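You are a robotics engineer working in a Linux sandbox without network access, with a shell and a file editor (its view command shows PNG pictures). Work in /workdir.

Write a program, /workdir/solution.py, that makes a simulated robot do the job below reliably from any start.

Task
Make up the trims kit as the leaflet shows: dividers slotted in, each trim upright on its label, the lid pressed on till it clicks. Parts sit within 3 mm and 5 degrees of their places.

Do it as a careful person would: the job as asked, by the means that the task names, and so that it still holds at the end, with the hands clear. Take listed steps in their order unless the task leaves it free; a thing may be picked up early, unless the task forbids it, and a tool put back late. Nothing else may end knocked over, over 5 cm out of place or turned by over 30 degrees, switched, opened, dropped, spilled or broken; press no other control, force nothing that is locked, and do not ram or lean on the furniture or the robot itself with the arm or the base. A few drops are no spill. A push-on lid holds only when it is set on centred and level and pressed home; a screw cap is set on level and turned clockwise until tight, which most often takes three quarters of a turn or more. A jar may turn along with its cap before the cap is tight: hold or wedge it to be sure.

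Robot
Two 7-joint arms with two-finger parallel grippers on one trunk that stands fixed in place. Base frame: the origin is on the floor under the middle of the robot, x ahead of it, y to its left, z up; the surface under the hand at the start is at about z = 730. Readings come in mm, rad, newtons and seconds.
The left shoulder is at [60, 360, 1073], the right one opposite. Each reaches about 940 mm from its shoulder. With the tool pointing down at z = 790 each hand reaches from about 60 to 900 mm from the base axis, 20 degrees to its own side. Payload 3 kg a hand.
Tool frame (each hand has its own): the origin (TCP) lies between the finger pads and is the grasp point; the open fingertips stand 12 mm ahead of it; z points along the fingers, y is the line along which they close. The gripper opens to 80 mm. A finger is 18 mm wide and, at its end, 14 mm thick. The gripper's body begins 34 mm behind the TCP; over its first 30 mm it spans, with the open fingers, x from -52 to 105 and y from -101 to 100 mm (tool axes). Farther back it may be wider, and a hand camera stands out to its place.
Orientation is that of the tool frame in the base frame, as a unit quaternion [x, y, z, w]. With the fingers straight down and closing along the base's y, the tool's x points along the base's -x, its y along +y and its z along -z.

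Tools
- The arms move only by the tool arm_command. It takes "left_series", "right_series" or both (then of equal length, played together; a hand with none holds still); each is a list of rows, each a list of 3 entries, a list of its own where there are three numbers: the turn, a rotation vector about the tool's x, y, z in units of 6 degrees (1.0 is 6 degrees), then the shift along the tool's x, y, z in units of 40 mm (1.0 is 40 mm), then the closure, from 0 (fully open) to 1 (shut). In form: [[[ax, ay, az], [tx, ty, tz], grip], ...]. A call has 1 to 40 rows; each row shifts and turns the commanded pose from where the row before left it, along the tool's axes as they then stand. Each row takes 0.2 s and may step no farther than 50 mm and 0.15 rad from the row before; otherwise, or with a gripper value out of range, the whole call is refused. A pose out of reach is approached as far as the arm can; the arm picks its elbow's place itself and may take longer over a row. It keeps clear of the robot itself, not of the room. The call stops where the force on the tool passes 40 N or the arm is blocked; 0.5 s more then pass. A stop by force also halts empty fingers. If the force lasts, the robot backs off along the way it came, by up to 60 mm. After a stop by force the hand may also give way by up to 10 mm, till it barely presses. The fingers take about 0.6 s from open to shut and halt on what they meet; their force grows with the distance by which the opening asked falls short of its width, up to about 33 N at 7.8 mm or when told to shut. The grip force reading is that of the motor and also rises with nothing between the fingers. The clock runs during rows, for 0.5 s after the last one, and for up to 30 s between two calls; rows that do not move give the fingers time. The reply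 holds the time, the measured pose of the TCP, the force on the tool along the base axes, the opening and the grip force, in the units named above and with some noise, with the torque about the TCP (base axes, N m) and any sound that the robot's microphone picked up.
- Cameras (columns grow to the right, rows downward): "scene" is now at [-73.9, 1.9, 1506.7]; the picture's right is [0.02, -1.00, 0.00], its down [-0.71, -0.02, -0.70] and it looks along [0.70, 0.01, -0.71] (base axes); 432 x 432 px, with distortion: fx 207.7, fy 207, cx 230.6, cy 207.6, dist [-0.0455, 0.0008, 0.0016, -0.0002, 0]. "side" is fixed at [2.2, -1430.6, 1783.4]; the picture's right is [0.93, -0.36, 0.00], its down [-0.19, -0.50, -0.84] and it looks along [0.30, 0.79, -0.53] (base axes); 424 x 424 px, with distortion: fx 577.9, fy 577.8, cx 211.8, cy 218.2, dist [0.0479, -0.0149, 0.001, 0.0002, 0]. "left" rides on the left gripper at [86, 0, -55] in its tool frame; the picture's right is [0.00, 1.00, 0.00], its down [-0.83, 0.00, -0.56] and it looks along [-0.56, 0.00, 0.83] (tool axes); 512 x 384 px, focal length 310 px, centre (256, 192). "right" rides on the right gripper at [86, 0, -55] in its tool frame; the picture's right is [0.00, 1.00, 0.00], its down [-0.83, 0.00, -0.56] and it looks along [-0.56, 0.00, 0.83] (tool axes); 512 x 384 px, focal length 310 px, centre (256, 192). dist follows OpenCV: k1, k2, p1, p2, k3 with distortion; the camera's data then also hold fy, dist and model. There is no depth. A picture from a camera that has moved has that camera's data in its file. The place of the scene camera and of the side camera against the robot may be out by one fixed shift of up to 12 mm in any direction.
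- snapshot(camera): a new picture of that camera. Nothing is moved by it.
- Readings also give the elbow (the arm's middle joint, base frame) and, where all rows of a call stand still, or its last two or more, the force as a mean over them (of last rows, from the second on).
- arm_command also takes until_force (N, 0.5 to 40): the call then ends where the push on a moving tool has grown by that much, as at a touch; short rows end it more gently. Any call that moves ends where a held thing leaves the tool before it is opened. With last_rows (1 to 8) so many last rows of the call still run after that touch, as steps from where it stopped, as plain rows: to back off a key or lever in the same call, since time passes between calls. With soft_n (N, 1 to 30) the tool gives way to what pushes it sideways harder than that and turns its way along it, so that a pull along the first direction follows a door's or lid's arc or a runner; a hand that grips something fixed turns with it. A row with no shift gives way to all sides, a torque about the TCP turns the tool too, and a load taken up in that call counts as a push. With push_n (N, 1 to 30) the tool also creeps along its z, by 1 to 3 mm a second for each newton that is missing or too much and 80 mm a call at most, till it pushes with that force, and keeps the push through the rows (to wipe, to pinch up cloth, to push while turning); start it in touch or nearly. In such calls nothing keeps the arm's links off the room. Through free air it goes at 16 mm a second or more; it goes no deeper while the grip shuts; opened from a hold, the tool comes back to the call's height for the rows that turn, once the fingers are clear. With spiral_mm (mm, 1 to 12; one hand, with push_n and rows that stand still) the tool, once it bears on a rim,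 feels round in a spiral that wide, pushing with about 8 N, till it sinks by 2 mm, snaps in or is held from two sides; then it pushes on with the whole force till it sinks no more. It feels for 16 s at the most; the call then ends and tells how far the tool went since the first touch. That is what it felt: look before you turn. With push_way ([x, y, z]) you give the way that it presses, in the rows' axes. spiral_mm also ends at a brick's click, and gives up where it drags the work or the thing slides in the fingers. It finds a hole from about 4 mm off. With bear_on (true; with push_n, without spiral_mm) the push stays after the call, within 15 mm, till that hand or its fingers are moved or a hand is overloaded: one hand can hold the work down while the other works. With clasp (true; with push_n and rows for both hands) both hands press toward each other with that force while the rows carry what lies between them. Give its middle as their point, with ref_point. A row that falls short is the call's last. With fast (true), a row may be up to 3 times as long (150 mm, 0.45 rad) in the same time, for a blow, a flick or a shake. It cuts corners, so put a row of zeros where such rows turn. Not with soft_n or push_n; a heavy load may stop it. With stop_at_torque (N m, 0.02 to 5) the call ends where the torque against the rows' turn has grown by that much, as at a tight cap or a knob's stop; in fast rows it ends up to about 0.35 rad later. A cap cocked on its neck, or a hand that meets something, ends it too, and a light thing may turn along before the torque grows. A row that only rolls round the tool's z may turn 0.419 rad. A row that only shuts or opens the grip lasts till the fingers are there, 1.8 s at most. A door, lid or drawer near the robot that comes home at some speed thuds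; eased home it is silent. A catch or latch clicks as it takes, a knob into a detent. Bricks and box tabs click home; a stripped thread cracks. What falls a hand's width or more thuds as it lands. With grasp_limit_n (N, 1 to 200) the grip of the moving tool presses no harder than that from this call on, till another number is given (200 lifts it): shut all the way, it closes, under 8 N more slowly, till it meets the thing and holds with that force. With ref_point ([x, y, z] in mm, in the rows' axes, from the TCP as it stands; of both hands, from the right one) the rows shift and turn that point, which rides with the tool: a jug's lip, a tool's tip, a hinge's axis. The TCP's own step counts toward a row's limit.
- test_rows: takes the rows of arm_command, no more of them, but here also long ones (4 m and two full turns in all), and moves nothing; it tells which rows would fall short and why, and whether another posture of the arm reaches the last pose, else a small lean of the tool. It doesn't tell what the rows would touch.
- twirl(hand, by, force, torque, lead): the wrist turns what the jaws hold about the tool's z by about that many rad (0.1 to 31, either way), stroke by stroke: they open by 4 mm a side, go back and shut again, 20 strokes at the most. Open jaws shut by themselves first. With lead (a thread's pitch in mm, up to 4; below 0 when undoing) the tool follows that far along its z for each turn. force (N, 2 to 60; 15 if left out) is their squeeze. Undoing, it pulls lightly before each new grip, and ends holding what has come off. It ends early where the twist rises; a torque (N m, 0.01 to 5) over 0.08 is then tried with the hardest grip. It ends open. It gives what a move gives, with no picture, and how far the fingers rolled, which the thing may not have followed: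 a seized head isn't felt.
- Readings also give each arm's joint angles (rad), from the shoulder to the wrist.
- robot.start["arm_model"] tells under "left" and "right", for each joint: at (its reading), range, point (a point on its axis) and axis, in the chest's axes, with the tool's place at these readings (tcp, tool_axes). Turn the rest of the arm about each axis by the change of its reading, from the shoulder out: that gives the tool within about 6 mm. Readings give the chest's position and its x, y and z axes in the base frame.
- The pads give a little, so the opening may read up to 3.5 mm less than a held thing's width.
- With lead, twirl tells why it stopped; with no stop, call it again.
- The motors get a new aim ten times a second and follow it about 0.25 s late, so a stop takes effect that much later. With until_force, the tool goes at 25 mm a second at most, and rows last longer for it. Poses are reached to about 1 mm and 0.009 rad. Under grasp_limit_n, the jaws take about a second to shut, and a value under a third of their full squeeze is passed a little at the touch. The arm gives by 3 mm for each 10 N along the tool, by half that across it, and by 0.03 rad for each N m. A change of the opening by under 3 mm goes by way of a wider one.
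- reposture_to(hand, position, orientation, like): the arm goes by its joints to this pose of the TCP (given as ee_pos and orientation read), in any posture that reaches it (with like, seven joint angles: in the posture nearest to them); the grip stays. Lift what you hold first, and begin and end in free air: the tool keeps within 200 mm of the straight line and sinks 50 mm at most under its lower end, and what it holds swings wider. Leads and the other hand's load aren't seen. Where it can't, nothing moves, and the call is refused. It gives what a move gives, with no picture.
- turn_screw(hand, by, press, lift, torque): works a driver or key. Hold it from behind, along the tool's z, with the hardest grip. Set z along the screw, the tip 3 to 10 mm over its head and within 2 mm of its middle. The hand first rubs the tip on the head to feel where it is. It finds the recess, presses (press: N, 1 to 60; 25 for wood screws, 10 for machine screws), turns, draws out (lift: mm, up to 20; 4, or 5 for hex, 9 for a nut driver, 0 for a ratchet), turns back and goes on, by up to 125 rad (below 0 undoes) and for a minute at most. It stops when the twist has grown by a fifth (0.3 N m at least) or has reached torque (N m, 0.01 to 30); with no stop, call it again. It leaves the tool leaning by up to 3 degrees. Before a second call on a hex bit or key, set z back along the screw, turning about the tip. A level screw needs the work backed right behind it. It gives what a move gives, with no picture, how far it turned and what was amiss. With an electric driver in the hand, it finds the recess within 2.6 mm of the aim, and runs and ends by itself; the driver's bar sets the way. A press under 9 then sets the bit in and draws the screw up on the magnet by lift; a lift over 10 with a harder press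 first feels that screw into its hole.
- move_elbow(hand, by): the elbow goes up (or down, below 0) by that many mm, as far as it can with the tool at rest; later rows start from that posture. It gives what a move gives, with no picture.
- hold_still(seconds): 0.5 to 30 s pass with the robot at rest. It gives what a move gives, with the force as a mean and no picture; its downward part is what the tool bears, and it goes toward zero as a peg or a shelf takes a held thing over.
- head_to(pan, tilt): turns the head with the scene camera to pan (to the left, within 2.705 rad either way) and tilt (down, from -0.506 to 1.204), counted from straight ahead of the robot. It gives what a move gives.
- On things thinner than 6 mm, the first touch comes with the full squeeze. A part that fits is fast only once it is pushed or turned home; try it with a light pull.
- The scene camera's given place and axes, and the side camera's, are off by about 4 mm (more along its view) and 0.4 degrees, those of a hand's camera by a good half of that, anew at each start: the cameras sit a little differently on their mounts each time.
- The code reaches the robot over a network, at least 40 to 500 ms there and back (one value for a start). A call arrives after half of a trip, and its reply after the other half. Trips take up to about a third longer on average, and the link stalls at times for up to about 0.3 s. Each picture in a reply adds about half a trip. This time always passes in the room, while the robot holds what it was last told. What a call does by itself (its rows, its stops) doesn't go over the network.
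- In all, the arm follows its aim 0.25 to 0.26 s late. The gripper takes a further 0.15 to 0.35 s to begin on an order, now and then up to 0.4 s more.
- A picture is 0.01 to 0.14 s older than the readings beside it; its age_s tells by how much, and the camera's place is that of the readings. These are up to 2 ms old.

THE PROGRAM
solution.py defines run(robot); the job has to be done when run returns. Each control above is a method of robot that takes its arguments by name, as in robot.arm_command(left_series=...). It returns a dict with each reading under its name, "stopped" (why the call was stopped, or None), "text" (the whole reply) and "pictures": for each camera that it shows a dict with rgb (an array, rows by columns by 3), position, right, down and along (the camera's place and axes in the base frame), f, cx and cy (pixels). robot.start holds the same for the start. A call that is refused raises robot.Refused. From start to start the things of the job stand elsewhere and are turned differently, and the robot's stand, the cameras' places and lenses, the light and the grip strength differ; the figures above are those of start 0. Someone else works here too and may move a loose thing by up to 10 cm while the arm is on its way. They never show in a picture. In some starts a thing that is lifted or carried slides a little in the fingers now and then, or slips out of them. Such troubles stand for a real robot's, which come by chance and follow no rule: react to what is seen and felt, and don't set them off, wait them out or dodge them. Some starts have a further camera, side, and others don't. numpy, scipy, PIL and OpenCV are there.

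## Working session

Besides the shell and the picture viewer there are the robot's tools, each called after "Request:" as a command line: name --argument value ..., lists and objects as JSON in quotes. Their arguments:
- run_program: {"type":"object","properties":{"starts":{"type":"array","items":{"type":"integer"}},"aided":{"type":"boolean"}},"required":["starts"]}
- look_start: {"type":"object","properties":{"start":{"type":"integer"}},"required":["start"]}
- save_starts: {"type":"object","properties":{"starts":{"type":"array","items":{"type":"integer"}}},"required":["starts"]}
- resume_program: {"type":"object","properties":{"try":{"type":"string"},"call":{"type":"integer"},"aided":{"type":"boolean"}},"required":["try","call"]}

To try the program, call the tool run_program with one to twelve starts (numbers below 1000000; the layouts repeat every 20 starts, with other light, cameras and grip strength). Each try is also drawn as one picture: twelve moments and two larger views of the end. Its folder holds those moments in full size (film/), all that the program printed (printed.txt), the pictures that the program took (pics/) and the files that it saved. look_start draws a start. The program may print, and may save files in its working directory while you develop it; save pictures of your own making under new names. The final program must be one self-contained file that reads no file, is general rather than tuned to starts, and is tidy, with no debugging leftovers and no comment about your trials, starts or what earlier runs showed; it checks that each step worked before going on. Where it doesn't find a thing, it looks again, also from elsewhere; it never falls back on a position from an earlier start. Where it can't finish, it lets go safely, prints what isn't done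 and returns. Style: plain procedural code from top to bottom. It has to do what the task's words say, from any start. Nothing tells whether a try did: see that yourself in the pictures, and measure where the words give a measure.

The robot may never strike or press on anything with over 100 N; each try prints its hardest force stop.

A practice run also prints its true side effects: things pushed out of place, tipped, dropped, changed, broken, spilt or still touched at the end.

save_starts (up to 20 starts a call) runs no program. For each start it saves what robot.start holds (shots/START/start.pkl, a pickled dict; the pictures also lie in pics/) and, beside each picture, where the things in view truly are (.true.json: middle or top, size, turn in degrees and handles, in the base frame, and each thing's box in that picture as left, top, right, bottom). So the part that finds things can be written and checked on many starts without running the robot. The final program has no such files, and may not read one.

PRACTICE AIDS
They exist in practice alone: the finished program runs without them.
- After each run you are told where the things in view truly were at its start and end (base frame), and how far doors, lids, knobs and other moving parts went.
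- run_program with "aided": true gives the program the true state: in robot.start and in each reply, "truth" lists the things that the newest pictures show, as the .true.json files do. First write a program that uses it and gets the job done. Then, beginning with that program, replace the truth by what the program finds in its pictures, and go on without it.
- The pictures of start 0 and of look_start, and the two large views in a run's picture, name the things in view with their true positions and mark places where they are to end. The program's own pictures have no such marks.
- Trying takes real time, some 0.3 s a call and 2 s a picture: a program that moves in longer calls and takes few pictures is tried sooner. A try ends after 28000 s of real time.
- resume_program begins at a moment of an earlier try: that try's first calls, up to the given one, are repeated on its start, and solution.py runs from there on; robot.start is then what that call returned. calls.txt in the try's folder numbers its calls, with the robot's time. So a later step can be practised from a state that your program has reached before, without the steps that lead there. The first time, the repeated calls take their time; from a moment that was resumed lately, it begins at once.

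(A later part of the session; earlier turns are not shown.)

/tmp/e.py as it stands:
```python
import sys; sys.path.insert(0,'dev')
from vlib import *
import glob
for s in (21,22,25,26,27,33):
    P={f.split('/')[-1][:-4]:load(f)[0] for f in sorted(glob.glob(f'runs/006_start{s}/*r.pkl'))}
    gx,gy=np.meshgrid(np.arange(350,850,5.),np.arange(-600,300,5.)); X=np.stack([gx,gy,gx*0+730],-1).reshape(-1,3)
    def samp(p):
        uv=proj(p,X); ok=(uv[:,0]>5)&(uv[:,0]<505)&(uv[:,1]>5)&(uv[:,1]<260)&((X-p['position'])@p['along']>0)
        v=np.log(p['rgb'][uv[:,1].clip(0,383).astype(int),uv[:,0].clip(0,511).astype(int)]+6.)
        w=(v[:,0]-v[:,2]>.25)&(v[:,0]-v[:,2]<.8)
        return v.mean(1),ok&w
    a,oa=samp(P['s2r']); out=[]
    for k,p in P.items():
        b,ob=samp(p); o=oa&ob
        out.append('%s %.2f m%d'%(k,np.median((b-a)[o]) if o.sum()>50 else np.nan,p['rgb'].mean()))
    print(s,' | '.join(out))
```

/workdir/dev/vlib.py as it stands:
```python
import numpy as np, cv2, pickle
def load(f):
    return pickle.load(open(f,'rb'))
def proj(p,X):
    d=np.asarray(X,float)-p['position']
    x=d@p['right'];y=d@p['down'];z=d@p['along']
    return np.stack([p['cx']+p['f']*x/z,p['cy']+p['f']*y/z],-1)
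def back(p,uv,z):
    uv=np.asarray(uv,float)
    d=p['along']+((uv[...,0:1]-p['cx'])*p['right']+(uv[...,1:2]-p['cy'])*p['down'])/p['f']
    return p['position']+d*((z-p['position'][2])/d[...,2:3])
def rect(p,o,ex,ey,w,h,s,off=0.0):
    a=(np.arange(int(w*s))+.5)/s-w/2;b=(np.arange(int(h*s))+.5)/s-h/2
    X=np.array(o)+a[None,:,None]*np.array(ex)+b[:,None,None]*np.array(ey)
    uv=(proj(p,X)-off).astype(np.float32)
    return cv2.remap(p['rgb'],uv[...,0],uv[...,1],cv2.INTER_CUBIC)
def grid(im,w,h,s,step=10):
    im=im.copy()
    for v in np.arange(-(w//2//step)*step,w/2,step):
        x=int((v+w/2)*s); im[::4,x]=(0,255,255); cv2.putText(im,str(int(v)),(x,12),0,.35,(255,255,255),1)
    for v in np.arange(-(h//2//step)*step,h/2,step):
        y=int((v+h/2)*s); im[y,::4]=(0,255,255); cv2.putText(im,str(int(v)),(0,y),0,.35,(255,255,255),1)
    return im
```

```bash
cd /workdir; cat src/5_handling.py; cat src/z_dev.py
```

```text
# ---------------------------------------------------------------- picking up and putting down

HOVER = 55.0


def in_case(job, x, y, z):
    return np.r_[(job.case.p + job.case.R @ (x, y, 0))[:2], z]


def best_plan(job, options, hands, ignore=None, load=None):
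    """The cheapest option that a hand can reach, from a hover behind it, without touching anything."""
    if not options:
        return None
    places, turns, gaps, cost = (np.array([getattr(option, key) for option in options]) for key in ("p", "R", "gap", "cost"))
    reach = np.array([[hand in option.hands for option in options] & within_reach(hand, places, turns)
                      & within_reach(hand, places - HOVER * turns[..., 2], turns) for hand in hands])
    room = np.zeros(len(options))
    for gap in np.unique(gaps):
        some = np.flatnonzero((gaps == gap) & reach.any(axis=0))
        room[some] = clearance(standing_about(job, ignore), hand_points(gap), places[some], turns[some])
    cost = np.array([cost - 2 * room.clip(0, 14) + 0.06 * degrees_between(turns, tool(job, hand)[1]) + 12 * (hand != job.busy)
                     + 4 * np.abs(twist(hand, places, turns)) + 15 * ~within_reach(hand, places, turns, 20) for hand in hands])
    cost[~(reach & (room > 2))] = np.inf
    for _ in range(12):
        h, i = np.unravel_index(cost.argmin(), cost.shape)
        if np.isinf(cost[h, i]):
            break
        if arm_can(job, hands[h], [(places[i] - HOVER * turns[i][:, 2], turns[i]), (places[i], turns[i])]):
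            options[i].hand = hands[h]
            return options[i]
        cost[h, (degrees_between(turns, turns[i]) < 12) & (np.linalg.norm(places - places[i], axis=1) < 70)] = np.inf
    return None


def option(p, R, gap, cost=0.0, hands=HANDS, **more):
    return SimpleNamespace(p=p, R=R, gap=gap, cost=cost, hands=hands, **more)


def hover_over(job, thing, grasps):
    """Choose a grasp and hover behind it until a fresh look finds the thing where that grasp expects it."""
    last = None
    for _ in range(7):
        if thing.lost or thing.p is None:
            find_again(job, min(HANDS, key=lambda hand: 0 if thing.p is None else np.linalg.norm(thing.p - shoulder(hand))), thing)
            last = None
        plan = best_plan(job, grasps(job, thing), HANDS, ignore=thing)
        if not plan:
            thing.lost = True
            raise Mishap(f"no hand can get at the {thing.name}")
        if last and last.hand == plan.hand and np.linalg.norm(plan.p - last.p) < 14 and degrees_between(plan.R, last.R) < 20:
            return plan
        travel(job, plan.hand, plan.p - HOVER * plan.R[:, 2], plan.R)
        set_gap(job, plan.hand, plan.gap)
        thing.lost = not recognise(job, thing, [look(job, plan.hand, thing)])
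        last = plan
    raise Mishap(f"the {thing.name} could not be pinned down")


def pick_up(job, thing, grasps):
    """Take the thing and lift it; job.load then tells how it sits in the hand."""
    plan = hover_over(job, thing, grasps)
    hand, back = plan.hand, -HOVER * plan.R[:, 2]
    set_gap(job, hand, plan.gap)
    glide(job, hand, plan.p + 0.65 * back, plan.R)
    if not steer(job, hand, plan.p, plan.R, until_force=4) and np.linalg.norm(tool(job, hand)[0] - plan.p) > 2.5:
        shift(job, hand, back)
        raise Mishap(f"the fingers met something on the way to the {thing.name}")
    set_gap(job, hand, 0)
    if not max(0.5 * thing.width, thing.width - 4.5) < gap_of(job, hand) < thing.width + 2:
        set_gap(job, hand, plan.gap)
        shift(job, hand, back)
        raise Mishap(f"the fingers did not close on the {thing.name}")
    p, R = tool(job, hand)
    held_R = R.T @ (thing.R @ turned(X, 180) if getattr(plan, "other_end", False) else thing.R)
    pitch = turned(Y, np.degrees(np.arctan2(-held_R[0, 2], -held_R[2, 2])))
    square = pitch @ DOWN @ turned(Z, 180 * (held_R[1, 1] < 0))
    job.load = SimpleNamespace(hand=hand, thing=thing, p=R.T @ (thing.p - p) * (1, 0, 1), R=square, plan=plan)
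    shift(job, hand, 12 * Z, 4.0)
    return plan


def feel_load(job, view):
    """Measure from the picture how the load really sits between the fingers, unless it shows only a thin edge."""
    load = job.load
    if load.thing.width < 5:
        return
    p, R = view.tool
    prepare(job, view, load.thing)
    fits = []
    for loose in (0.4, 1.5, 3.5):
        spread = (1.5 * loose, 0.3, 1.5 * loose, 0, loose * min(2.5, 70 / load.thing.half.max()), 0)
        fits.append(polish([view], load.thing.shape, (p + R @ load.p, R @ load.R), spread, R, (3, 3, 2, 2, 2, 2) + (1,) * 7))
    fit = max(fits, key=lambda one: one.merit + 0.08 * (one is fits[0]))
    seen_p, seen_R = R.T @ (fit.p - p), R.T @ fit.R
    job.dbg = seen_p, seen_R, fit, load.p, load.R, fits[0]
    if fit.edges > 0.3 and (np.linalg.norm(seen_p - load.p) > 2.5 or degrees_between(seen_R, load.R) > 3):
        load.p, load.R = seen_p, seen_R


def let_go(job, gap):
    """Open the fingers, note where the thing is left and draw back along the tool."""
    load, job.load = job.load, None
    p, R = tool(job, load.hand)
    load.thing.p, load.thing.R = p + R @ load.p, R @ load.R
    set_gap(job, load.hand, gap)
    start = tool(job, load.hand)
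    clear, hover = ((start[0] - far * R[:, 2], R) for far in (21, HOVER))
    play(job, {load.hand: line(load.hand, start, clear, 6.0) + line(load.hand, clear, hover, 20.0)})


def put_back(job):
    """Set the load down where it was taken from."""
    plan = job.load.plan
    travel(job, plan.hand, plan.p + 45 * Z, plan.R)
    glide(job, plan.hand, plan.p - 3 * Z, plan.R, 5.0, until_force=6)
    let_go(job, plan.gap)


def hover_over_case(job, tool_poses):
    """Carry the load over the case until a fresh look finds the case unmoved; then the tool pose to aim for."""
    load = job.load
    for _ in range(5):
        poses = [pose for pose in tool_poses() if within_reach(load.hand, *pose)]
        if not poses:
            put_back(job)
            raise Mishap("the case has got out of reach")
        p, R = min(poses, key=lambda pose: abs(twist(load.hand, *pose) - 0.5 * twist(load.hand, *tool(job, load.hand))))
        lowest = (hand_points(gap_of(job, load.hand), load) @ R[2]).min()
        travel(job, load.hand, np.r_[p[:2], RIM + 12 - lowest], R)
        view = photograph(job, load.hand)
        feel_load(job, view)
        if not recognise(job, job.case, [prepare(job, view)]):
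            find_again(job, load.hand, job.case)
            continue
        aim = min(tool_poses(), key=lambda pose: degrees_between(pose[1], R))
        if np.linalg.norm((aim[0] - p)[:2]) < 10 and degrees_between(aim[1], R) < 5:
            return aim
    raise Mishap("the case could not be pinned down")


def poses_to_set(job, x, y, z, yaw):
    """The two tool poses that put the load level at that place of the case, either way round."""
    turns = [job.case.R @ turned(Z, yaw + half_turn) @ job.load.R.T for half_turn in (0, 180)]
    return [(in_case(job, x, y, z) - R @ job.load.p, R) for R in turns]


def fingertips_onto(job, hand, top, force):
    """Bring the shut fingers straight down on a point until they push with that force; the height where they stop."""
    turns = [job.case.R @ turned(Z, yaw) @ DOWN for yaw in (0, 90, 180, 270)]
    R = min(turns, key=lambda R: degrees_between(R, tool(job, hand)[1]) + 360 * ~within_reach(hand, top + TIP * Z, R))
    travel(job, hand, np.r_[top[:2], RIM + 45], R)
    set_gap(job, hand, 0)
    if steer(job, hand, np.r_[top[:2], max(top[2], DIVIDER_TOP) + TIP + 9], R, until_force=5):
        glide(job, hand, top + (TIP - 4) * Z, R, 3.0, until_force=force)
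    return tool(job, hand)[0][2] - TIP


# ================= development hooks
import pickle, time, os
np.set_printoptions(suppress=True, precision=1, linewidth=200)
_LIMIT = 950; _T0 = time.time()
_D = SimpleNamespace(n=0, job=None, truth={}, depth=0, f=open('log.txt', 'w', buffering=1))
def _log(*a): print('%5.0f' % (_D.job.reply['t'] if _D.job else 0), ' ' * _D.depth, *a, file=_D.f)
def _true(name, p, R=None):
    key = {'case': 'trims case', 'lid': 'trims case lid', 'board': 'trims kit parts board'}.get(name, name)
    c = [t for t in _D.truth.get('now', []) if (key == t['name'] or (name != 'case' and key in t['name']))]
    if not c or p is None: return ''
    t = min(c, key=lambda t: np.linalg.norm(p - t['centre']))
    if R is not None: return 'TRUE %s tilt %s' % (R.T @ (t['centre'] - p), t['tilt'])
    return 'ERR %s tilt %s yaw %s' % (p - t['centre'], t['tilt'], t['yaw'])
def _wrap(name, after=None, before=None):
    fn = globals()[name]
    def w(*a, **k):
        if before: before(*a, **k)
        _D.depth += bool(before)
        try: r = fn(*a, **k)
        finally: _D.depth -= bool(before)
        if after: after(r, *a, **k)
        return r
    globals()[name] = w
def _yaw(R): return np.degrees(np.arctan2(R[1, 0], R[0, 0]))
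def _newjob(job, robot):
    _D.job = job
    class Spy:
        start = robot.start; Refused = robot.Refused
        def __getattr__(self, n):
            def call(**k):
                r = getattr(robot, n)(**k)
                if r.get('t', 0) > _LIMIT: raise RuntimeError('dev time limit')
                if n == 'snapshot': _D.truth['now'] = r.get('truth') or []; _D.truth.setdefault('all', []).extend(_D.truth['now'])
                if n == 'test_rows' and 'fall short' in r['text']: _log('TEST', r['text'][:200])
                if n == 'arm_command':
                    x = [l for l in r['text'].split('\n') if not l.startswith(('left_', 'right_', 'chest', 'head', 't:')) and 'joints allow' not in l and 'stops so far' not in l and 'by as much as was asked' not in l]
                    if x: _log('REPLY', x)
                    if r['stopped']: h = 'left' if 'left_series' in k else 'right'; _log('stop', h, r[h + '_ee_pos'], r[h + '_force'], 'gap', r[h + '_finger_gap'])
                return r
            return call
    job.robot = Spy()
_wrap('new_job', _newjob)
def _photo(v, job, hand):
    _D.n += 1; v.n = _D.n
    L = job.load
    pickle.dump(dict(jpg=cv2.imencode('.png', v.rgb)[1], hand=hand, focal=v.focal, tool=v.tool, gap=v.gap, truth=_D.truth['now'], mount=job.mount, wood=dict(job.wood),
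        load=L and (L.hand, L.thing.name, L.p, L.R), things=[(t.name, t.p, t.R, t.home) for t in job.things]), open('v%03d.pkl' % _D.n, 'wb'))
_wrap('photograph', _photo)
_F = {}
def _conv(r, job, views, thing, fit, *a): _F.setdefault(id(thing), []).append((-fit.quality, 'e%.2f t%.2f s%.2f%s' % (fit.edges, fit.tones, fit.share, '' if r else ' x')))
_wrap('convincing', _conv)
def _rec(r, job, thing, views):
    if len(views) > 1: _D.truth['now'] = _D.truth['all'][:400]
    _log('see', thing.name, [v.n for v in views][:2], r, thing.p, '' if thing.p is None else 'tilt %.0f yaw %.1f' % (tilt_of(thing.R), _yaw(thing.R)), [x[1] for x in sorted(_F.pop(id(thing), []))[:2]], _true(thing.name, thing.p))
_wrap('recognise', _rec)
_wrap('calibrate', lambda r, job: _log('mount', {h: np.round(m, 2).tolist() for h, m in job.mount.items()}, job.case.p))
_wrap('best_plan', lambda r, job, o, *a, **k: _log('plan', len(o), r and (r.hand, r.p, 'lean %.0f gap %.0f cost %.0f' % (tilt_of(-r.R), r.gap, r.cost), getattr(r, 'direct', ''))))
def _pitch(R): return np.degrees(np.arctan2(-R[0, 2], -R[2, 2]))
_wrap('pick_up', lambda r, job, t, g: _log('held', t.name, gap_of(job, r.hand), job.load.p, 'pitch %.1f' % _pitch(job.load.R)))
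_wrap('feel_load', lambda r, job, v: _log('inhand', v.n, _true(job.load.thing.name, v.tool[0] + v.tool[1] @ job.load.p, v.tool[1])) if job.load.thing.width < 5 else _log('inhand', v.n, job.dbg[3], 'pitch %.1f' % _pitch(job.dbg[4]), 'SEEN', job.dbg[0] - job.dbg[3], '%.1f m%.2f/%.2f' % (_pitch(job.dbg[1]) - _pitch(job.dbg[4]), job.dbg[2].merit, job.dbg[5].merit), 'TAKEN' * (job.load.p is not job.dbg[3]), 'gap', v.gap, _true(job.load.thing.name, v.tool[0] + v.tool[1] @ job.dbg[3], v.tool[1])))
_wrap('let_go', None, lambda job, gap: _log('let go', tool(job, job.load.hand)[0], 'gap %.1f -> %.1f' % (gap_of(job, job.load.hand), gap)))
_wrap('off_label', lambda r, job, t, views: _log('off', t.name, [v.n for v in views], r, _true(t.name, cell_of(job, t, CASE_FLOOR + t.half[2]) + (0 if r is None else r))))
_wrap('fingertips_onto', lambda r, job, hand, top, f: _log('fingertips', top, '%.1f' % r))
for _n in ('slot_divider', 'place_trim', 'press_lid_on', 'find_again', 'set_down', 'put_back'):
    _wrap(_n, None, (lambda n: lambda job, *a: _log(n.upper(), *[getattr(x, 'name', x) for x in a], 'cpu %.0f wall %.0f' % (time.process_time(), time.time() - _T0)))(_n))
_print = print
def print(*a, **k):
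    if 'file' not in k: _log('PRINT', *a)
    _print(*a, **k)
```

```bash
cd /workdir; cat src/6_job.py; cat dev/e.py dev/sub.py dev/digest.py
```

```text
# ---------------------------------------------------------------- the case

def case_in_reach(job, offset, spare):
    """Whether, with the case shifted so, some hand reaches every cell, and the hand by the rack every slot."""
    def reaches(hand, x, y, spare):
        p = in_case(job, x, y, DIVIDER_TOP) + offset
        return within_reach(hand, p, attitude(easy_yaw(hand, p)), spare)

    fitter = "left" if job.lid.p is not None and job.lid.p[1] > 0 else "right"
    return (all(reaches(fitter, x, y, spare) for x in SLOTS for y in (-15, 15))
            and all(any(reaches(hand, x, y, spare) for hand in HANDS) for x in CELL_X for y in (-CELL_Y, CELL_Y)))


def rim_grasps(job, case):
    places = [(x, y, 0) for x in (-91, -30, 30, 91) for y in (-67.5, 67.5)] + [(x, y, 90) for x in (-123.5, 123.5) for y in (-33, 33)]
    return [option(in_case(job, x, y, RIM + TIP - 6), case.R @ turned(Z, yaw + half_turn) @ DOWN, 18.0, np.hypot(x, y) / 8)
            for x, y, yaw in places for half_turn in (0, 180)]


def draw_case_near(job):
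    """If part of the case is out of reach, slide it closer by its rim, the shortest way that is free."""
    case = job.case
    if case_in_reach(job, np.zeros(3), 4):
        return
    plan = hover_over(job, case, rim_grasps)
    skirt = case.p + block(-125, 125, -69, 69, -22, -10, 10) @ case.R.T
    others = [other for other in standing_about(job, case) if not other.home]
    allowed = [min(8.0, distance_to(other, skirt).min() - 0.5) for other in others]
    for offset in sorted((np.array([x, y, 0.0]) for x in range(-200, 1, 10) for y in range(-200, 201, 10)), key=np.linalg.norm):
        swept = skirt + np.linspace(0, 1, 15)[:, None, None] * offset
        if (case_in_reach(job, offset, 18) and within_reach(plan.hand, plan.p + offset, plan.R)
                and all(distance_to(other, swept).min() > least for other, least in zip(others, allowed))):
            break
    else:
        raise Mishap("the case is out of reach and there is no free way to slide it closer")
    if glide(job, plan.hand, plan.p, plan.R, 5.0, until_force=4):
        set_gap(job, plan.hand, 0)
        if gap_of(job, plan.hand) > 1.5:
            shift(job, plan.hand, offset, 5.0, until_force=7)
            case.p = case.p + (tool(job, plan.hand)[0] - plan.p) * (1, 1, 0)
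    set_gap(job, plan.hand, plan.gap)
    shift(job, plan.hand, HOVER * Z)
    if not recognise(job, case, [look(job, plan.hand)]):
        find_again(job, plan.hand, case)
    if not case_in_reach(job, np.zeros(3), 4):
        raise Mishap("the case did not come along")


# ---------------------------------------------------------------- the dividers

def divider_grasps(job, divider):
    """From above; a short one a little off its middle, so that the fingers miss the long one that it crosses."""
    turns = [divider.R @ turned(Z, half_turn) @ DOWN for half_turn in (0, 180)]
    hands = [hand for hand in HANDS if within_reach(hand, job.case.p, attitude(easy_yaw(hand, job.case.p)))]
    along = 13.5 if divider.slot[1] else 0
    return [option(divider.p + 15 * Z + along * R[:, 0], R, gap, 18 - gap, hands) for R in turns for gap in (17.0, 11.0)]


def slot_divider(job, divider):
    """Lower the divider into its slot by feel; one that stops short goes back to be taken up afresh."""
    x, yaw = divider.slot
    if not job.load:
        draw_case_near(job)
        pick_up(job, divider, divider_grasps)
    hand = job.load.hand
    p, R = hover_over_case(job, lambda: poses_to_set(job, x, 0, CASE_FLOOR + 20, yaw))
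    steer(job, hand, np.r_[p[:2], tool(job, hand)[0][2]], R)
    glide(job, hand, p - 6 * Z, R, 5.0, until_force=9)
    proud = tool(job, hand)[0][2] - p[2]
    if proud > 12:
        put_back(job)
        raise Mishap(f"the {divider.name} does not go into its slot")
    let_go(job, 12)
    divider.p, divider.home = in_case(job, x, 0, CASE_FLOOR + 20), True
    job.case.shape = case_shape([one.slot for one in job.dividers if one.home])
    if abs(proud) > 1.5:
        press_divider(job, hand, divider)
    return True


def press_divider(job, hand, divider):
    """Press a divider down near both ends and feel whether its top is then at the right height."""
    x, yaw = divider.slot
    for _ in range(2):
        heights = [fingertips_onto(job, hand, in_case(job, x + along * (yaw == 0), along * (yaw != 0), DIVIDER_TOP), 10)
                   for along in (0.7 * divider.half[0], -0.7 * divider.half[0])]
        shift(job, hand, 40 * Z)
        if np.abs(np.array(heights) - DIVIDER_TOP).max() < 1.5:
            return
    job.faults.append(f"the {divider.name} is not right down in its slot")


# ---------------------------------------------------------------- the trims

# The fingers fit a cell only at this angle to its sides, and only down to this height round the widest trims.
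CELL_ANGLE = 39.5
LOWEST_TIP = CASE_FLOOR + 28.5


def cell_of(job, trim, z):
    return in_case(job, CELL_X[trim.cell[0]], CELL_Y * trim.cell[1], z)


def cell_turns(job):
    return [job.case.R @ turned(Z, yaw + half_turn) @ DOWN for yaw in (CELL_ANGLE, -CELL_ANGLE) for half_turn in (0, 180)]


def lowest_tip(trim):
    return LOWEST_TIP - (17 - trim.half[0]) * 0.7


def hands_for_cell(job, trim):
    return [hand for hand in HANDS if any(within_reach(hand, cell_of(job, trim, DIVIDER_TOP), R) for R in cell_turns(job))]


def trim_grasps(job, trim):
    """Grasps by the top that can go straight into the cell, and deeper or slanted ones for a stop on the way."""
    radius, _, top = trim.half
    upright = tilt_of(trim.R) < 1
    placers = hands_for_cell(job, trim)
    lap = max(6.5, CASE_FLOOR + 2 * top - lowest_tip(trim))
    axis = trim.R[:, 2]
    level = turned(Z, 0 if upright else np.degrees(np.arctan2(axis[1], axis[0]))) @ turned(Y, tilt_of(trim.R))
    options = []
    for other_end in (False, True) if trim.two_ended and tilt_of(trim.R) > 60 else (False,):
        frame = level @ turned(X, 180 * other_end)
        for spin in turned(Z, np.arange(0, 360, 15.0)):
            for slant in (0, 10, -10, 20, -20, 30, -30, 38, -38, 45, -45, 60, -60, 75, -75, 90, -90, 105, -105, 120, -120):
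                R = frame @ spin @ DOWN @ turned(Y, -slant)
                if R[2, 2] > -0.6 or abs(R[2, 1]) > (0.4 if tilt_of(trim.R) < 60 else 0.1):
                    continue
                cost = 100 + 100 * (abs(slant) > 45) + 0.4 * tilt_of(-R) + 0.4 * abs(slant) + 40 * abs(R[2, 1])
                for gap, cramp in ((2 * radius + 18, 0), (2 * radius + 9, 14)):
                    options += [option(trim.p + (top - 11) * frame[:, 2] - back * R[:, 2], R, gap, cost + cramp + back,
                                       other_end=other_end, direct=False) for back in (0, 4, 8)]
                    if upright and slant == 0:
                        options.append(option(trim.p + (top - lap + TIP) * Z, R, gap, cramp, placers, direct=True))
    return options


def free_spots(job, trim):
    """Bare places on the table within easy reach of a hand that can fill the trim's cell."""
    spots = np.array([(x, y, TABLE + 10) for x in range(370, 700, 30) for y in range(-390, 421, 30)])
    room = np.min([distance_to(other, spots) for other in standing_about(job)], axis=0)
    easy = np.any([np.linalg.norm((spots - shoulder(hand))[:, :2], axis=1) < 680 for hand in hands_for_cell(job, trim)], axis=0)
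    cost = 0.1 * np.linalg.norm(spots - job.case.p, axis=1) + 0.03 * np.linalg.norm(spots - tool(job, job.load.hand)[0], axis=1) - room.clip(0, 90)
    ranked = [(spots[i], cost[i]) for i in np.argsort(cost) if easy[i] and room[i] > 35]
    return [(spot, cost) for spot, cost in ranked[:70] if min(wood_share(job.survey, spot, radius) for radius in (15, 45)) > 0.75]


def ways_to_set_down(job, trim, spots):
    """Tool poses that stand the held trim on a spot, or else lay it with its top toward the robot."""
    load = job.load
    slant = np.degrees(np.arctan2(-load.R[0, 2], -load.R[2, 2]))
    options = []
    for tilt, extra in ((0, 0), (4, 8), (8, 16), (12, 28), (16, 45), (90, 150)):
        pitch = slant - np.sign(slant) * tilt
        for yaw in range(0, 360, 30) if abs(pitch) < 52 and (tilt <= abs(slant) or tilt == 90) else ():
            R = turned(Z, yaw) @ DOWN @ turned(Y, -pitch)
            axis = R @ load.R[:, 2]
            height = TABLE + abs(axis[2]) * trim.half[2] + np.hypot(*axis[:2]) * trim.half[0]
            facing = 40 * axis[0] if tilt == 90 else 25 * -R[0, 2]
            options += [option(np.r_[spot[:2], height] - R @ load.p, R, 2 * trim.half[0] + 20, cost + extra + facing, spot=spot)
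                        for spot, cost in spots]
    return options


def set_down(job, trim):
    """Put the held trim on a free spot, upright if the grasp allows, so that it can be taken up afresh."""
    hand = job.load.hand
    shift(job, hand, 40 * Z)
    feel_load(job, photograph(job, hand))
    spots = free_spots(job, trim)
    for _ in range(4):
        plan = best_plan(job, ways_to_set_down(job, trim, [one for one in spots if within_reach(
            hand, one[0], attitude(easy_yaw(hand, one[0])), 30)][:12]), [hand])
        if not plan:
            break
        travel(job, hand, plan.p + 60 * Z, plan.R)
        view = photograph(job, hand)
        feel_load(job, view)
        if wood_share([prepare(job, view)], plan.spot, 28) > 0.7:
            glide(job, hand, plan.p + 12 * Z, plan.R)
            glide(job, hand, plan.p - 5 * Z, plan.R, 2.5, until_force=2.5)
            return let_go(job, plan.gap)
        spots = [one for one in spots if np.linalg.norm(one[0] - plan.spot) > 70]
    put_back(job)
    raise Mishap(f"there is no room to set the {trim.name} down")


def lower_into_cell(job, trim):
    """Stand the held trim on its label; False, with the trim still held, if it sits too badly in the fingers."""
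    load, hand = job.load, job.load.hand
    p, R = hover_over_case(job, lambda: [(cell_of(job, trim, DIVIDER_TOP), R) for R in cell_turns(job)])
    foot = R @ (load.p - trim.half[2] * load.R[:, 2])
    height = max(CASE_FLOOR + 0.7 - foot[2], lowest_tip(trim) + TIP)
    if tilt_of(R @ load.R) > 7 or np.linalg.norm(foot[:2]) > 4 or height + foot[2] > CASE_FLOOR + 11:
        return False
    leeway = 1.0 + 0.7 * (17 - trim.half[0])
    p = np.r_[p[:2] - foot[:2] * min(1.0, leeway / np.linalg.norm(foot[:2])), height]
    steer(job, hand, np.r_[p[:2], max(height, RIM + TIP) + 4], R, until_force=3)
    steer(job, hand, p, R, until_force=3)
    if tool(job, hand)[0][2] + foot[2] > CASE_FLOOR + 12:
        shift(job, hand, 45 * Z, 8.0)
        raise Mishap(f"the {trim.name} met something on the way into its cell")
    let_go(job, max(gap_of(job, hand) + 3.3, 2 * trim.half[0] + 1.2 + leeway))
    trim.home = True
    return True


def off_label(job, trim, views):
    """How far the trim stands from the middle of its label, or None if it isn't seen upright in its cell."""
    middle = cell_of(job, trim, CASE_FLOOR + trim.half[2])
    fit = max((polish(views, trim.in_cell, (middle, np.eye(3)), (loose, loose, 0, 0, 0, 0)) for loose in (1.5, 6)),
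              key=lambda one: one.merit)
    return fit.p - middle if fit.edges > 0.3 and fit.tones > 0.15 else None


def centre_on_label(job, trim):
    """Check the trim from above and, while it is off the middle of its label, slide it with a fingertip."""
    hand = job.busy if job.busy in hands_for_cell(job, trim) else hands_for_cell(job, trim)[0]
    for attempt in range(5):
        above = np.linalg.norm(tool(job, hand)[0] - cell_of(job, trim, RIM + 45)) < 30 and not attempt % 2 or attempt % 2
        views = [look(job, hand)] if above else look_at(job, hand, cell_of(job, trim, DIVIDER_TOP), 170, 90 * (attempt - 2) / 2)
        off = off_label(job, trim, views) if recognise(job, job.case, views) else None
        if off is not None and np.linalg.norm(off) < 1.7:
            return True
        if off is not None:
            fingertips_onto(job, hand, cell_of(job, trim, CASE_FLOOR + 2 * trim.half[2]) + off, 2)
            p, R = tool(job, hand)
            play(job, {hand: [(p, R)] * 3 + line(hand, (p, R), (p - off, R), 0.6) + [(p - off, R)] * 2}, push_n=2.5)
            shift(job, hand, (RIM + 45 - p[2]) * Z, 8.0)
    return False


def place_trim(job, trim):
    """One move with the trim: into its cell if it can go straight there, else to a better place."""
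    if not trim.home:
        if not job.load:
            draw_case_near(job)
            pick_up(job, trim, trim_grasps)
        if not (job.load.plan.direct and lower_into_cell(job, trim)):
            set_down(job, trim)
            return False
    if not centre_on_label(job, trim):
        job.faults.append(f"the {trim.name} does not stand squarely on its label")
    return True


# ---------------------------------------------------------------- the lid

def lid_grasps(job, lid):
    """Across the handle, leaning no more than the reach calls for."""
    options = []
    for half_turn in (0, 180):
        for pitch in range(-28, 29, 4):
            for roll in range(-18, 19, 3):
                R = lid.R @ turned(Z, half_turn) @ DOWN @ turned(Y, pitch) @ turned(X, roll)
                rise = 11.5 + 9 * abs(np.sin(np.radians(pitch))) + 28 * abs(np.sin(np.radians(roll)))
                options.append(option(lid.p + rise * lid.R[:, 2], R, 32.0, 2 * abs(pitch) + 5 * abs(roll)))
    return options


def press_lid_on(job, lid):
    if not job.load:
        draw_case_near(job)
        pick_up(job, lid, lid_grasps)
    hand = job.load.hand
    for turn, x, y in ((0, 0, 0), (0, 0, 0), (0.6, 0, 0), (-0.6, 0, 0), (0, 1.5, 0), (0, -1.5, 0), (0, 0, 1.5), (0, 0, -1.5)):
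        p, R = hover_over_case(job, lambda: poses_to_set(job, x, y, RIM - 6 + lid.half[2], turn))
        steer(job, hand, p + 9 * Z, R)
        shift(job, hand, -14 * Z, 2.0, until_force=6)
        if tool(job, hand)[0][2] > p[2] + 2.2:
            continue
        for force in (28, 34):
            shift(job, hand, -16 * Z, 2.0, until_force=force)
            if any(word in job.reply["text"] for word in ("snap", "click")):
                let_go(job, 40)
                lid.home = True
                return True
    raise Mishap("the lid does not click on")


# ---------------------------------------------------------------- the whole job

def new_job(robot):
    job = SimpleNamespace(robot=robot, reply=robot.start, grip=dict.fromkeys(HANDS, 0.0), load=None, busy=None, wood={},
                          mount={hand: np.zeros(6) for hand in HANDS}, survey=[], faults=[])
    job.case = new_thing("case", (125, 69, 26), case_shape([]), [(0, 26)], supports=(TABLE,), seeds=2000)
    job.leaflet, job.lid = leaflet_thing(), lid_thing()
    job.dividers = [divider_thing("long divider", 121, SLOTS, (0, 0))] + [divider_thing("short divider", 65, (), (x, 90)) for x in SLOTS]
    job.trims = [trim_thing(name, make, colour, (column, row)) for name, make, colour, column, row in KIT]
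    small = sorted(job.trims + [trim_thing(*spare, None) for spare in SPARES], key=lambda trim: -np.hypot(*TONES[trim.colour][2:]))
    job.things = [job.case, job.leaflet, job.lid, *job.dividers, board_thing(), board_thing(), *small]
    return job


def persist(job, step, thing):
    """Repeat a step until it says that it is done; False after too many mishaps, with the hand empty."""
    mishaps = 0
    for _ in range(12):
        try:
            if step(job, thing):
                return True
        except Mishap as mishap:
            print(f"{mishap}; trying again")
            mishaps += 1
            if mishaps == 5:
                break
    if job.load:
        put_back(job)
    return False


def run(robot):
    job = new_job(robot)
    try:
        take_stock(job)
        if all(persist(job, slot_divider, divider) for divider in job.dividers):
            if all([persist(job, place_trim, trim) for trim in job.trims]):
                persist(job, press_lid_on, job.lid)
    except (Mishap, robot.Refused) as mishap:
        print(f"Stopping: {mishap}")
    try:
        if job.load:
            put_back(job)
        if job.busy:
            park(job, job.busy)
    except (Mishap, robot.Refused) as mishap:
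        print(f"The hand could not be taken clear: {mishap}")
    job.faults += [f"the {thing.name} is not in place" for thing in job.dividers + job.trims + [job.lid] if not thing.home]
    print("Not done: " + "; ".join(job.faults) if job.faults else "The kit is made up and the lid has clicked on.")
"""Offline helpers on the real program's code."""
import sys, pickle, glob, importlib.util, numpy as np, cv2
from types import SimpleNamespace
src = ''.join(open(f).read() for f in sorted(glob.glob('/workdir/src/[1-9]_*.py')))
exec(src, globals())
np.set_printoptions(suppress=True, precision=1, linewidth=200)
def load(run, n, hide_load=True):
    d = pickle.load(open(f'/workdir/runs/{run}/v{n:03d}.pkl', 'rb'))
    job = new_job(SimpleNamespace(start={}))
    job.mount, job.wood = d['mount'], d['wood']
    if not job.wood or n <= 18:
        last = pickle.load(open(sorted(glob.glob(f'/workdir/runs/{run}/v*.pkl'))[-1], 'rb'))
        job.mount, job.wood = last['mount'], last['wood']
    for t, (name, p, R, home) in zip(job.things, d['things']): t.p, t.R, t.home = p, R, home
    job.case.shape = case_shape([one.slot for one in job.dividers if one.home])
    if d['load']:
        h, name, p, R = d['load'][:4]
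        cands = [t for t in job.things if t.name == name and not t.home]
        job.load = SimpleNamespace(hand=h, thing=cands[0], p=p, R=R)
    rgb = cv2.imdecode(d['jpg'], 1)
    v = aim_view(job, SimpleNamespace(hand=d['hand'], rgb=rgb, focal=d['focal'], centre=(np.array(rgb.shape[1::-1]) - 1) / 2, tool=d['tool'], gap=d['gap'], n=n, truth=d['truth']))
    return job, prepare(job, v, None if hide_load or not job.load else job.load.thing)
def thing(job, name): return next(t for t in job.things if t.name == name)
def truth(v, name):
    key = {'case': 'trims case', 'lid': 'trims case lid'}.get(name, name)
    return [t for t in v.truth if key == t['name'] or (name != 'case' and key in t['name'])]
def draw(v, items, scale=2, crop=None):
    im = cv2.resize(v.rgb, None, fx=scale, fy=scale, interpolation=cv2.INTER_CUBIC)
    for shape, p, R, col in items:
        if shape.turned:
            e = R.T @ (v.eye - p); R = R @ rotation(Z * np.arctan2(e[1], e[0]))
        e = R.T @ (v.eye - p); n = shape.count
        face = np.maximum(*(((e - shape.points[:n]) * f[:n]).sum(1) for f in shape.faces)) > 0
        for u in pixels(v, p + shape.points[:n][face] @ R.T):
            cv2.circle(im, tuple(int(x) for x in np.clip((u + 0.5) * scale - 0.5, -999, 9999).round()), 1, col, -1)
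    if crop is not None: x0, y0, x1, y1 = (int(c * scale) for c in crop); im = im[max(y0,0):y1, max(x0,0):x1]
    return im
def sheet(ims, cols=2, out='/workdir/v/m1.png'):
    h = max(i.shape[0] for i in ims); w = max(i.shape[1] for i in ims)
    rows = (len(ims) + cols - 1) // cols
    S = np.zeros((rows * h, cols * w, 3), np.uint8)
    for k, i in enumerate(ims): S[k // cols * h:k // cols * h + i.shape[0], k % cols * w:k % cols * w + i.shape[1]] = i
    cv2.imwrite(out, S[..., ::-1])
if __name__ == '__main__':
    run = sys.argv[1]; ns = [int(a) for a in sys.argv[2:]]
    ims = []
    for n in ns:
        d = pickle.load(open(f'/workdir/runs/{run}/v{n:03d}.pkl', 'rb')); im = cv2.imdecode(d['jpg'], 1).copy()
        if len(ns) <= 2: im = cv2.resize(im, None, fx=1.5, fy=1.5, interpolation=cv2.INTER_CUBIC)
        cv2.putText(im, str(n), (4, 16), 0, 0.6, (255, 255, 0), 2); ims.append(im)
    sheet(ims, 2 if len(ims) <= 4 else 3)
def sub(f, a, b, n=1):
    import glob
    f = glob.glob('/workdir/src/%s*' % f)[0]
    s = open(f).read(); assert s.count(a) >= 1, (f, a); assert n == 0 or s.count(a) == n, (f, a, s.count(a)); open(f, 'w').write(s.replace(a, b))
def between(f, a, b, new):
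    import glob
    f = glob.glob('/workdir/src/%s*' % f)[0]
    s = open(f).read(); i = s.index(a); j = s.index(b, i + 1) if b else len(s); open(f, 'w').write(s[:i] + new + s[j:])
import sys,re,glob,numpy as np
for d in sorted(glob.glob('/workdir/runs/%s_*'%sys.argv[1]),key=lambda s:int(s.split('start')[1])):
    try: L=open(d+'/log.txt').read().split('\n')
    except: continue
    print('==',d.split('/')[-1], 'set_downs',sum('SET_DOWN' in l for l in L),'drags',sum('fingertips' in l for l in L),'finds',sum('FIND_AGAIN' in l for l in L), [l for l in L if 'cpu' in l][-1].split('cpu')[1])
    for l in L:
        nums=lambda key:np.array([float(x) for x in re.search(key+r' \[([^\]]*)\]',l).group(1).split()])
        show=any(k in l for k in('PRINT','REPLY','TAKEN','False [','TEST','PUT_BACK')) and 'kit is made' not in l and 'heard: snap' not in l
        if ' see ' in l and 'ERR' in l and 'leaflet' not in l and 'board' not in l: show|=np.linalg.norm(nums('ERR'))>2
        if 'inhand' in l and 'TRUE' in l: show|=np.linalg.norm(nums('TRUE'))>2.0
        if ' off ' in l: show|='None' in l or np.linalg.norm(nums('ERR')[:2])>1.3
        if show: print(re.sub(r' +',' ',l)[:int(sys.argv[2]) if len(sys.argv)>2 else 170])
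```

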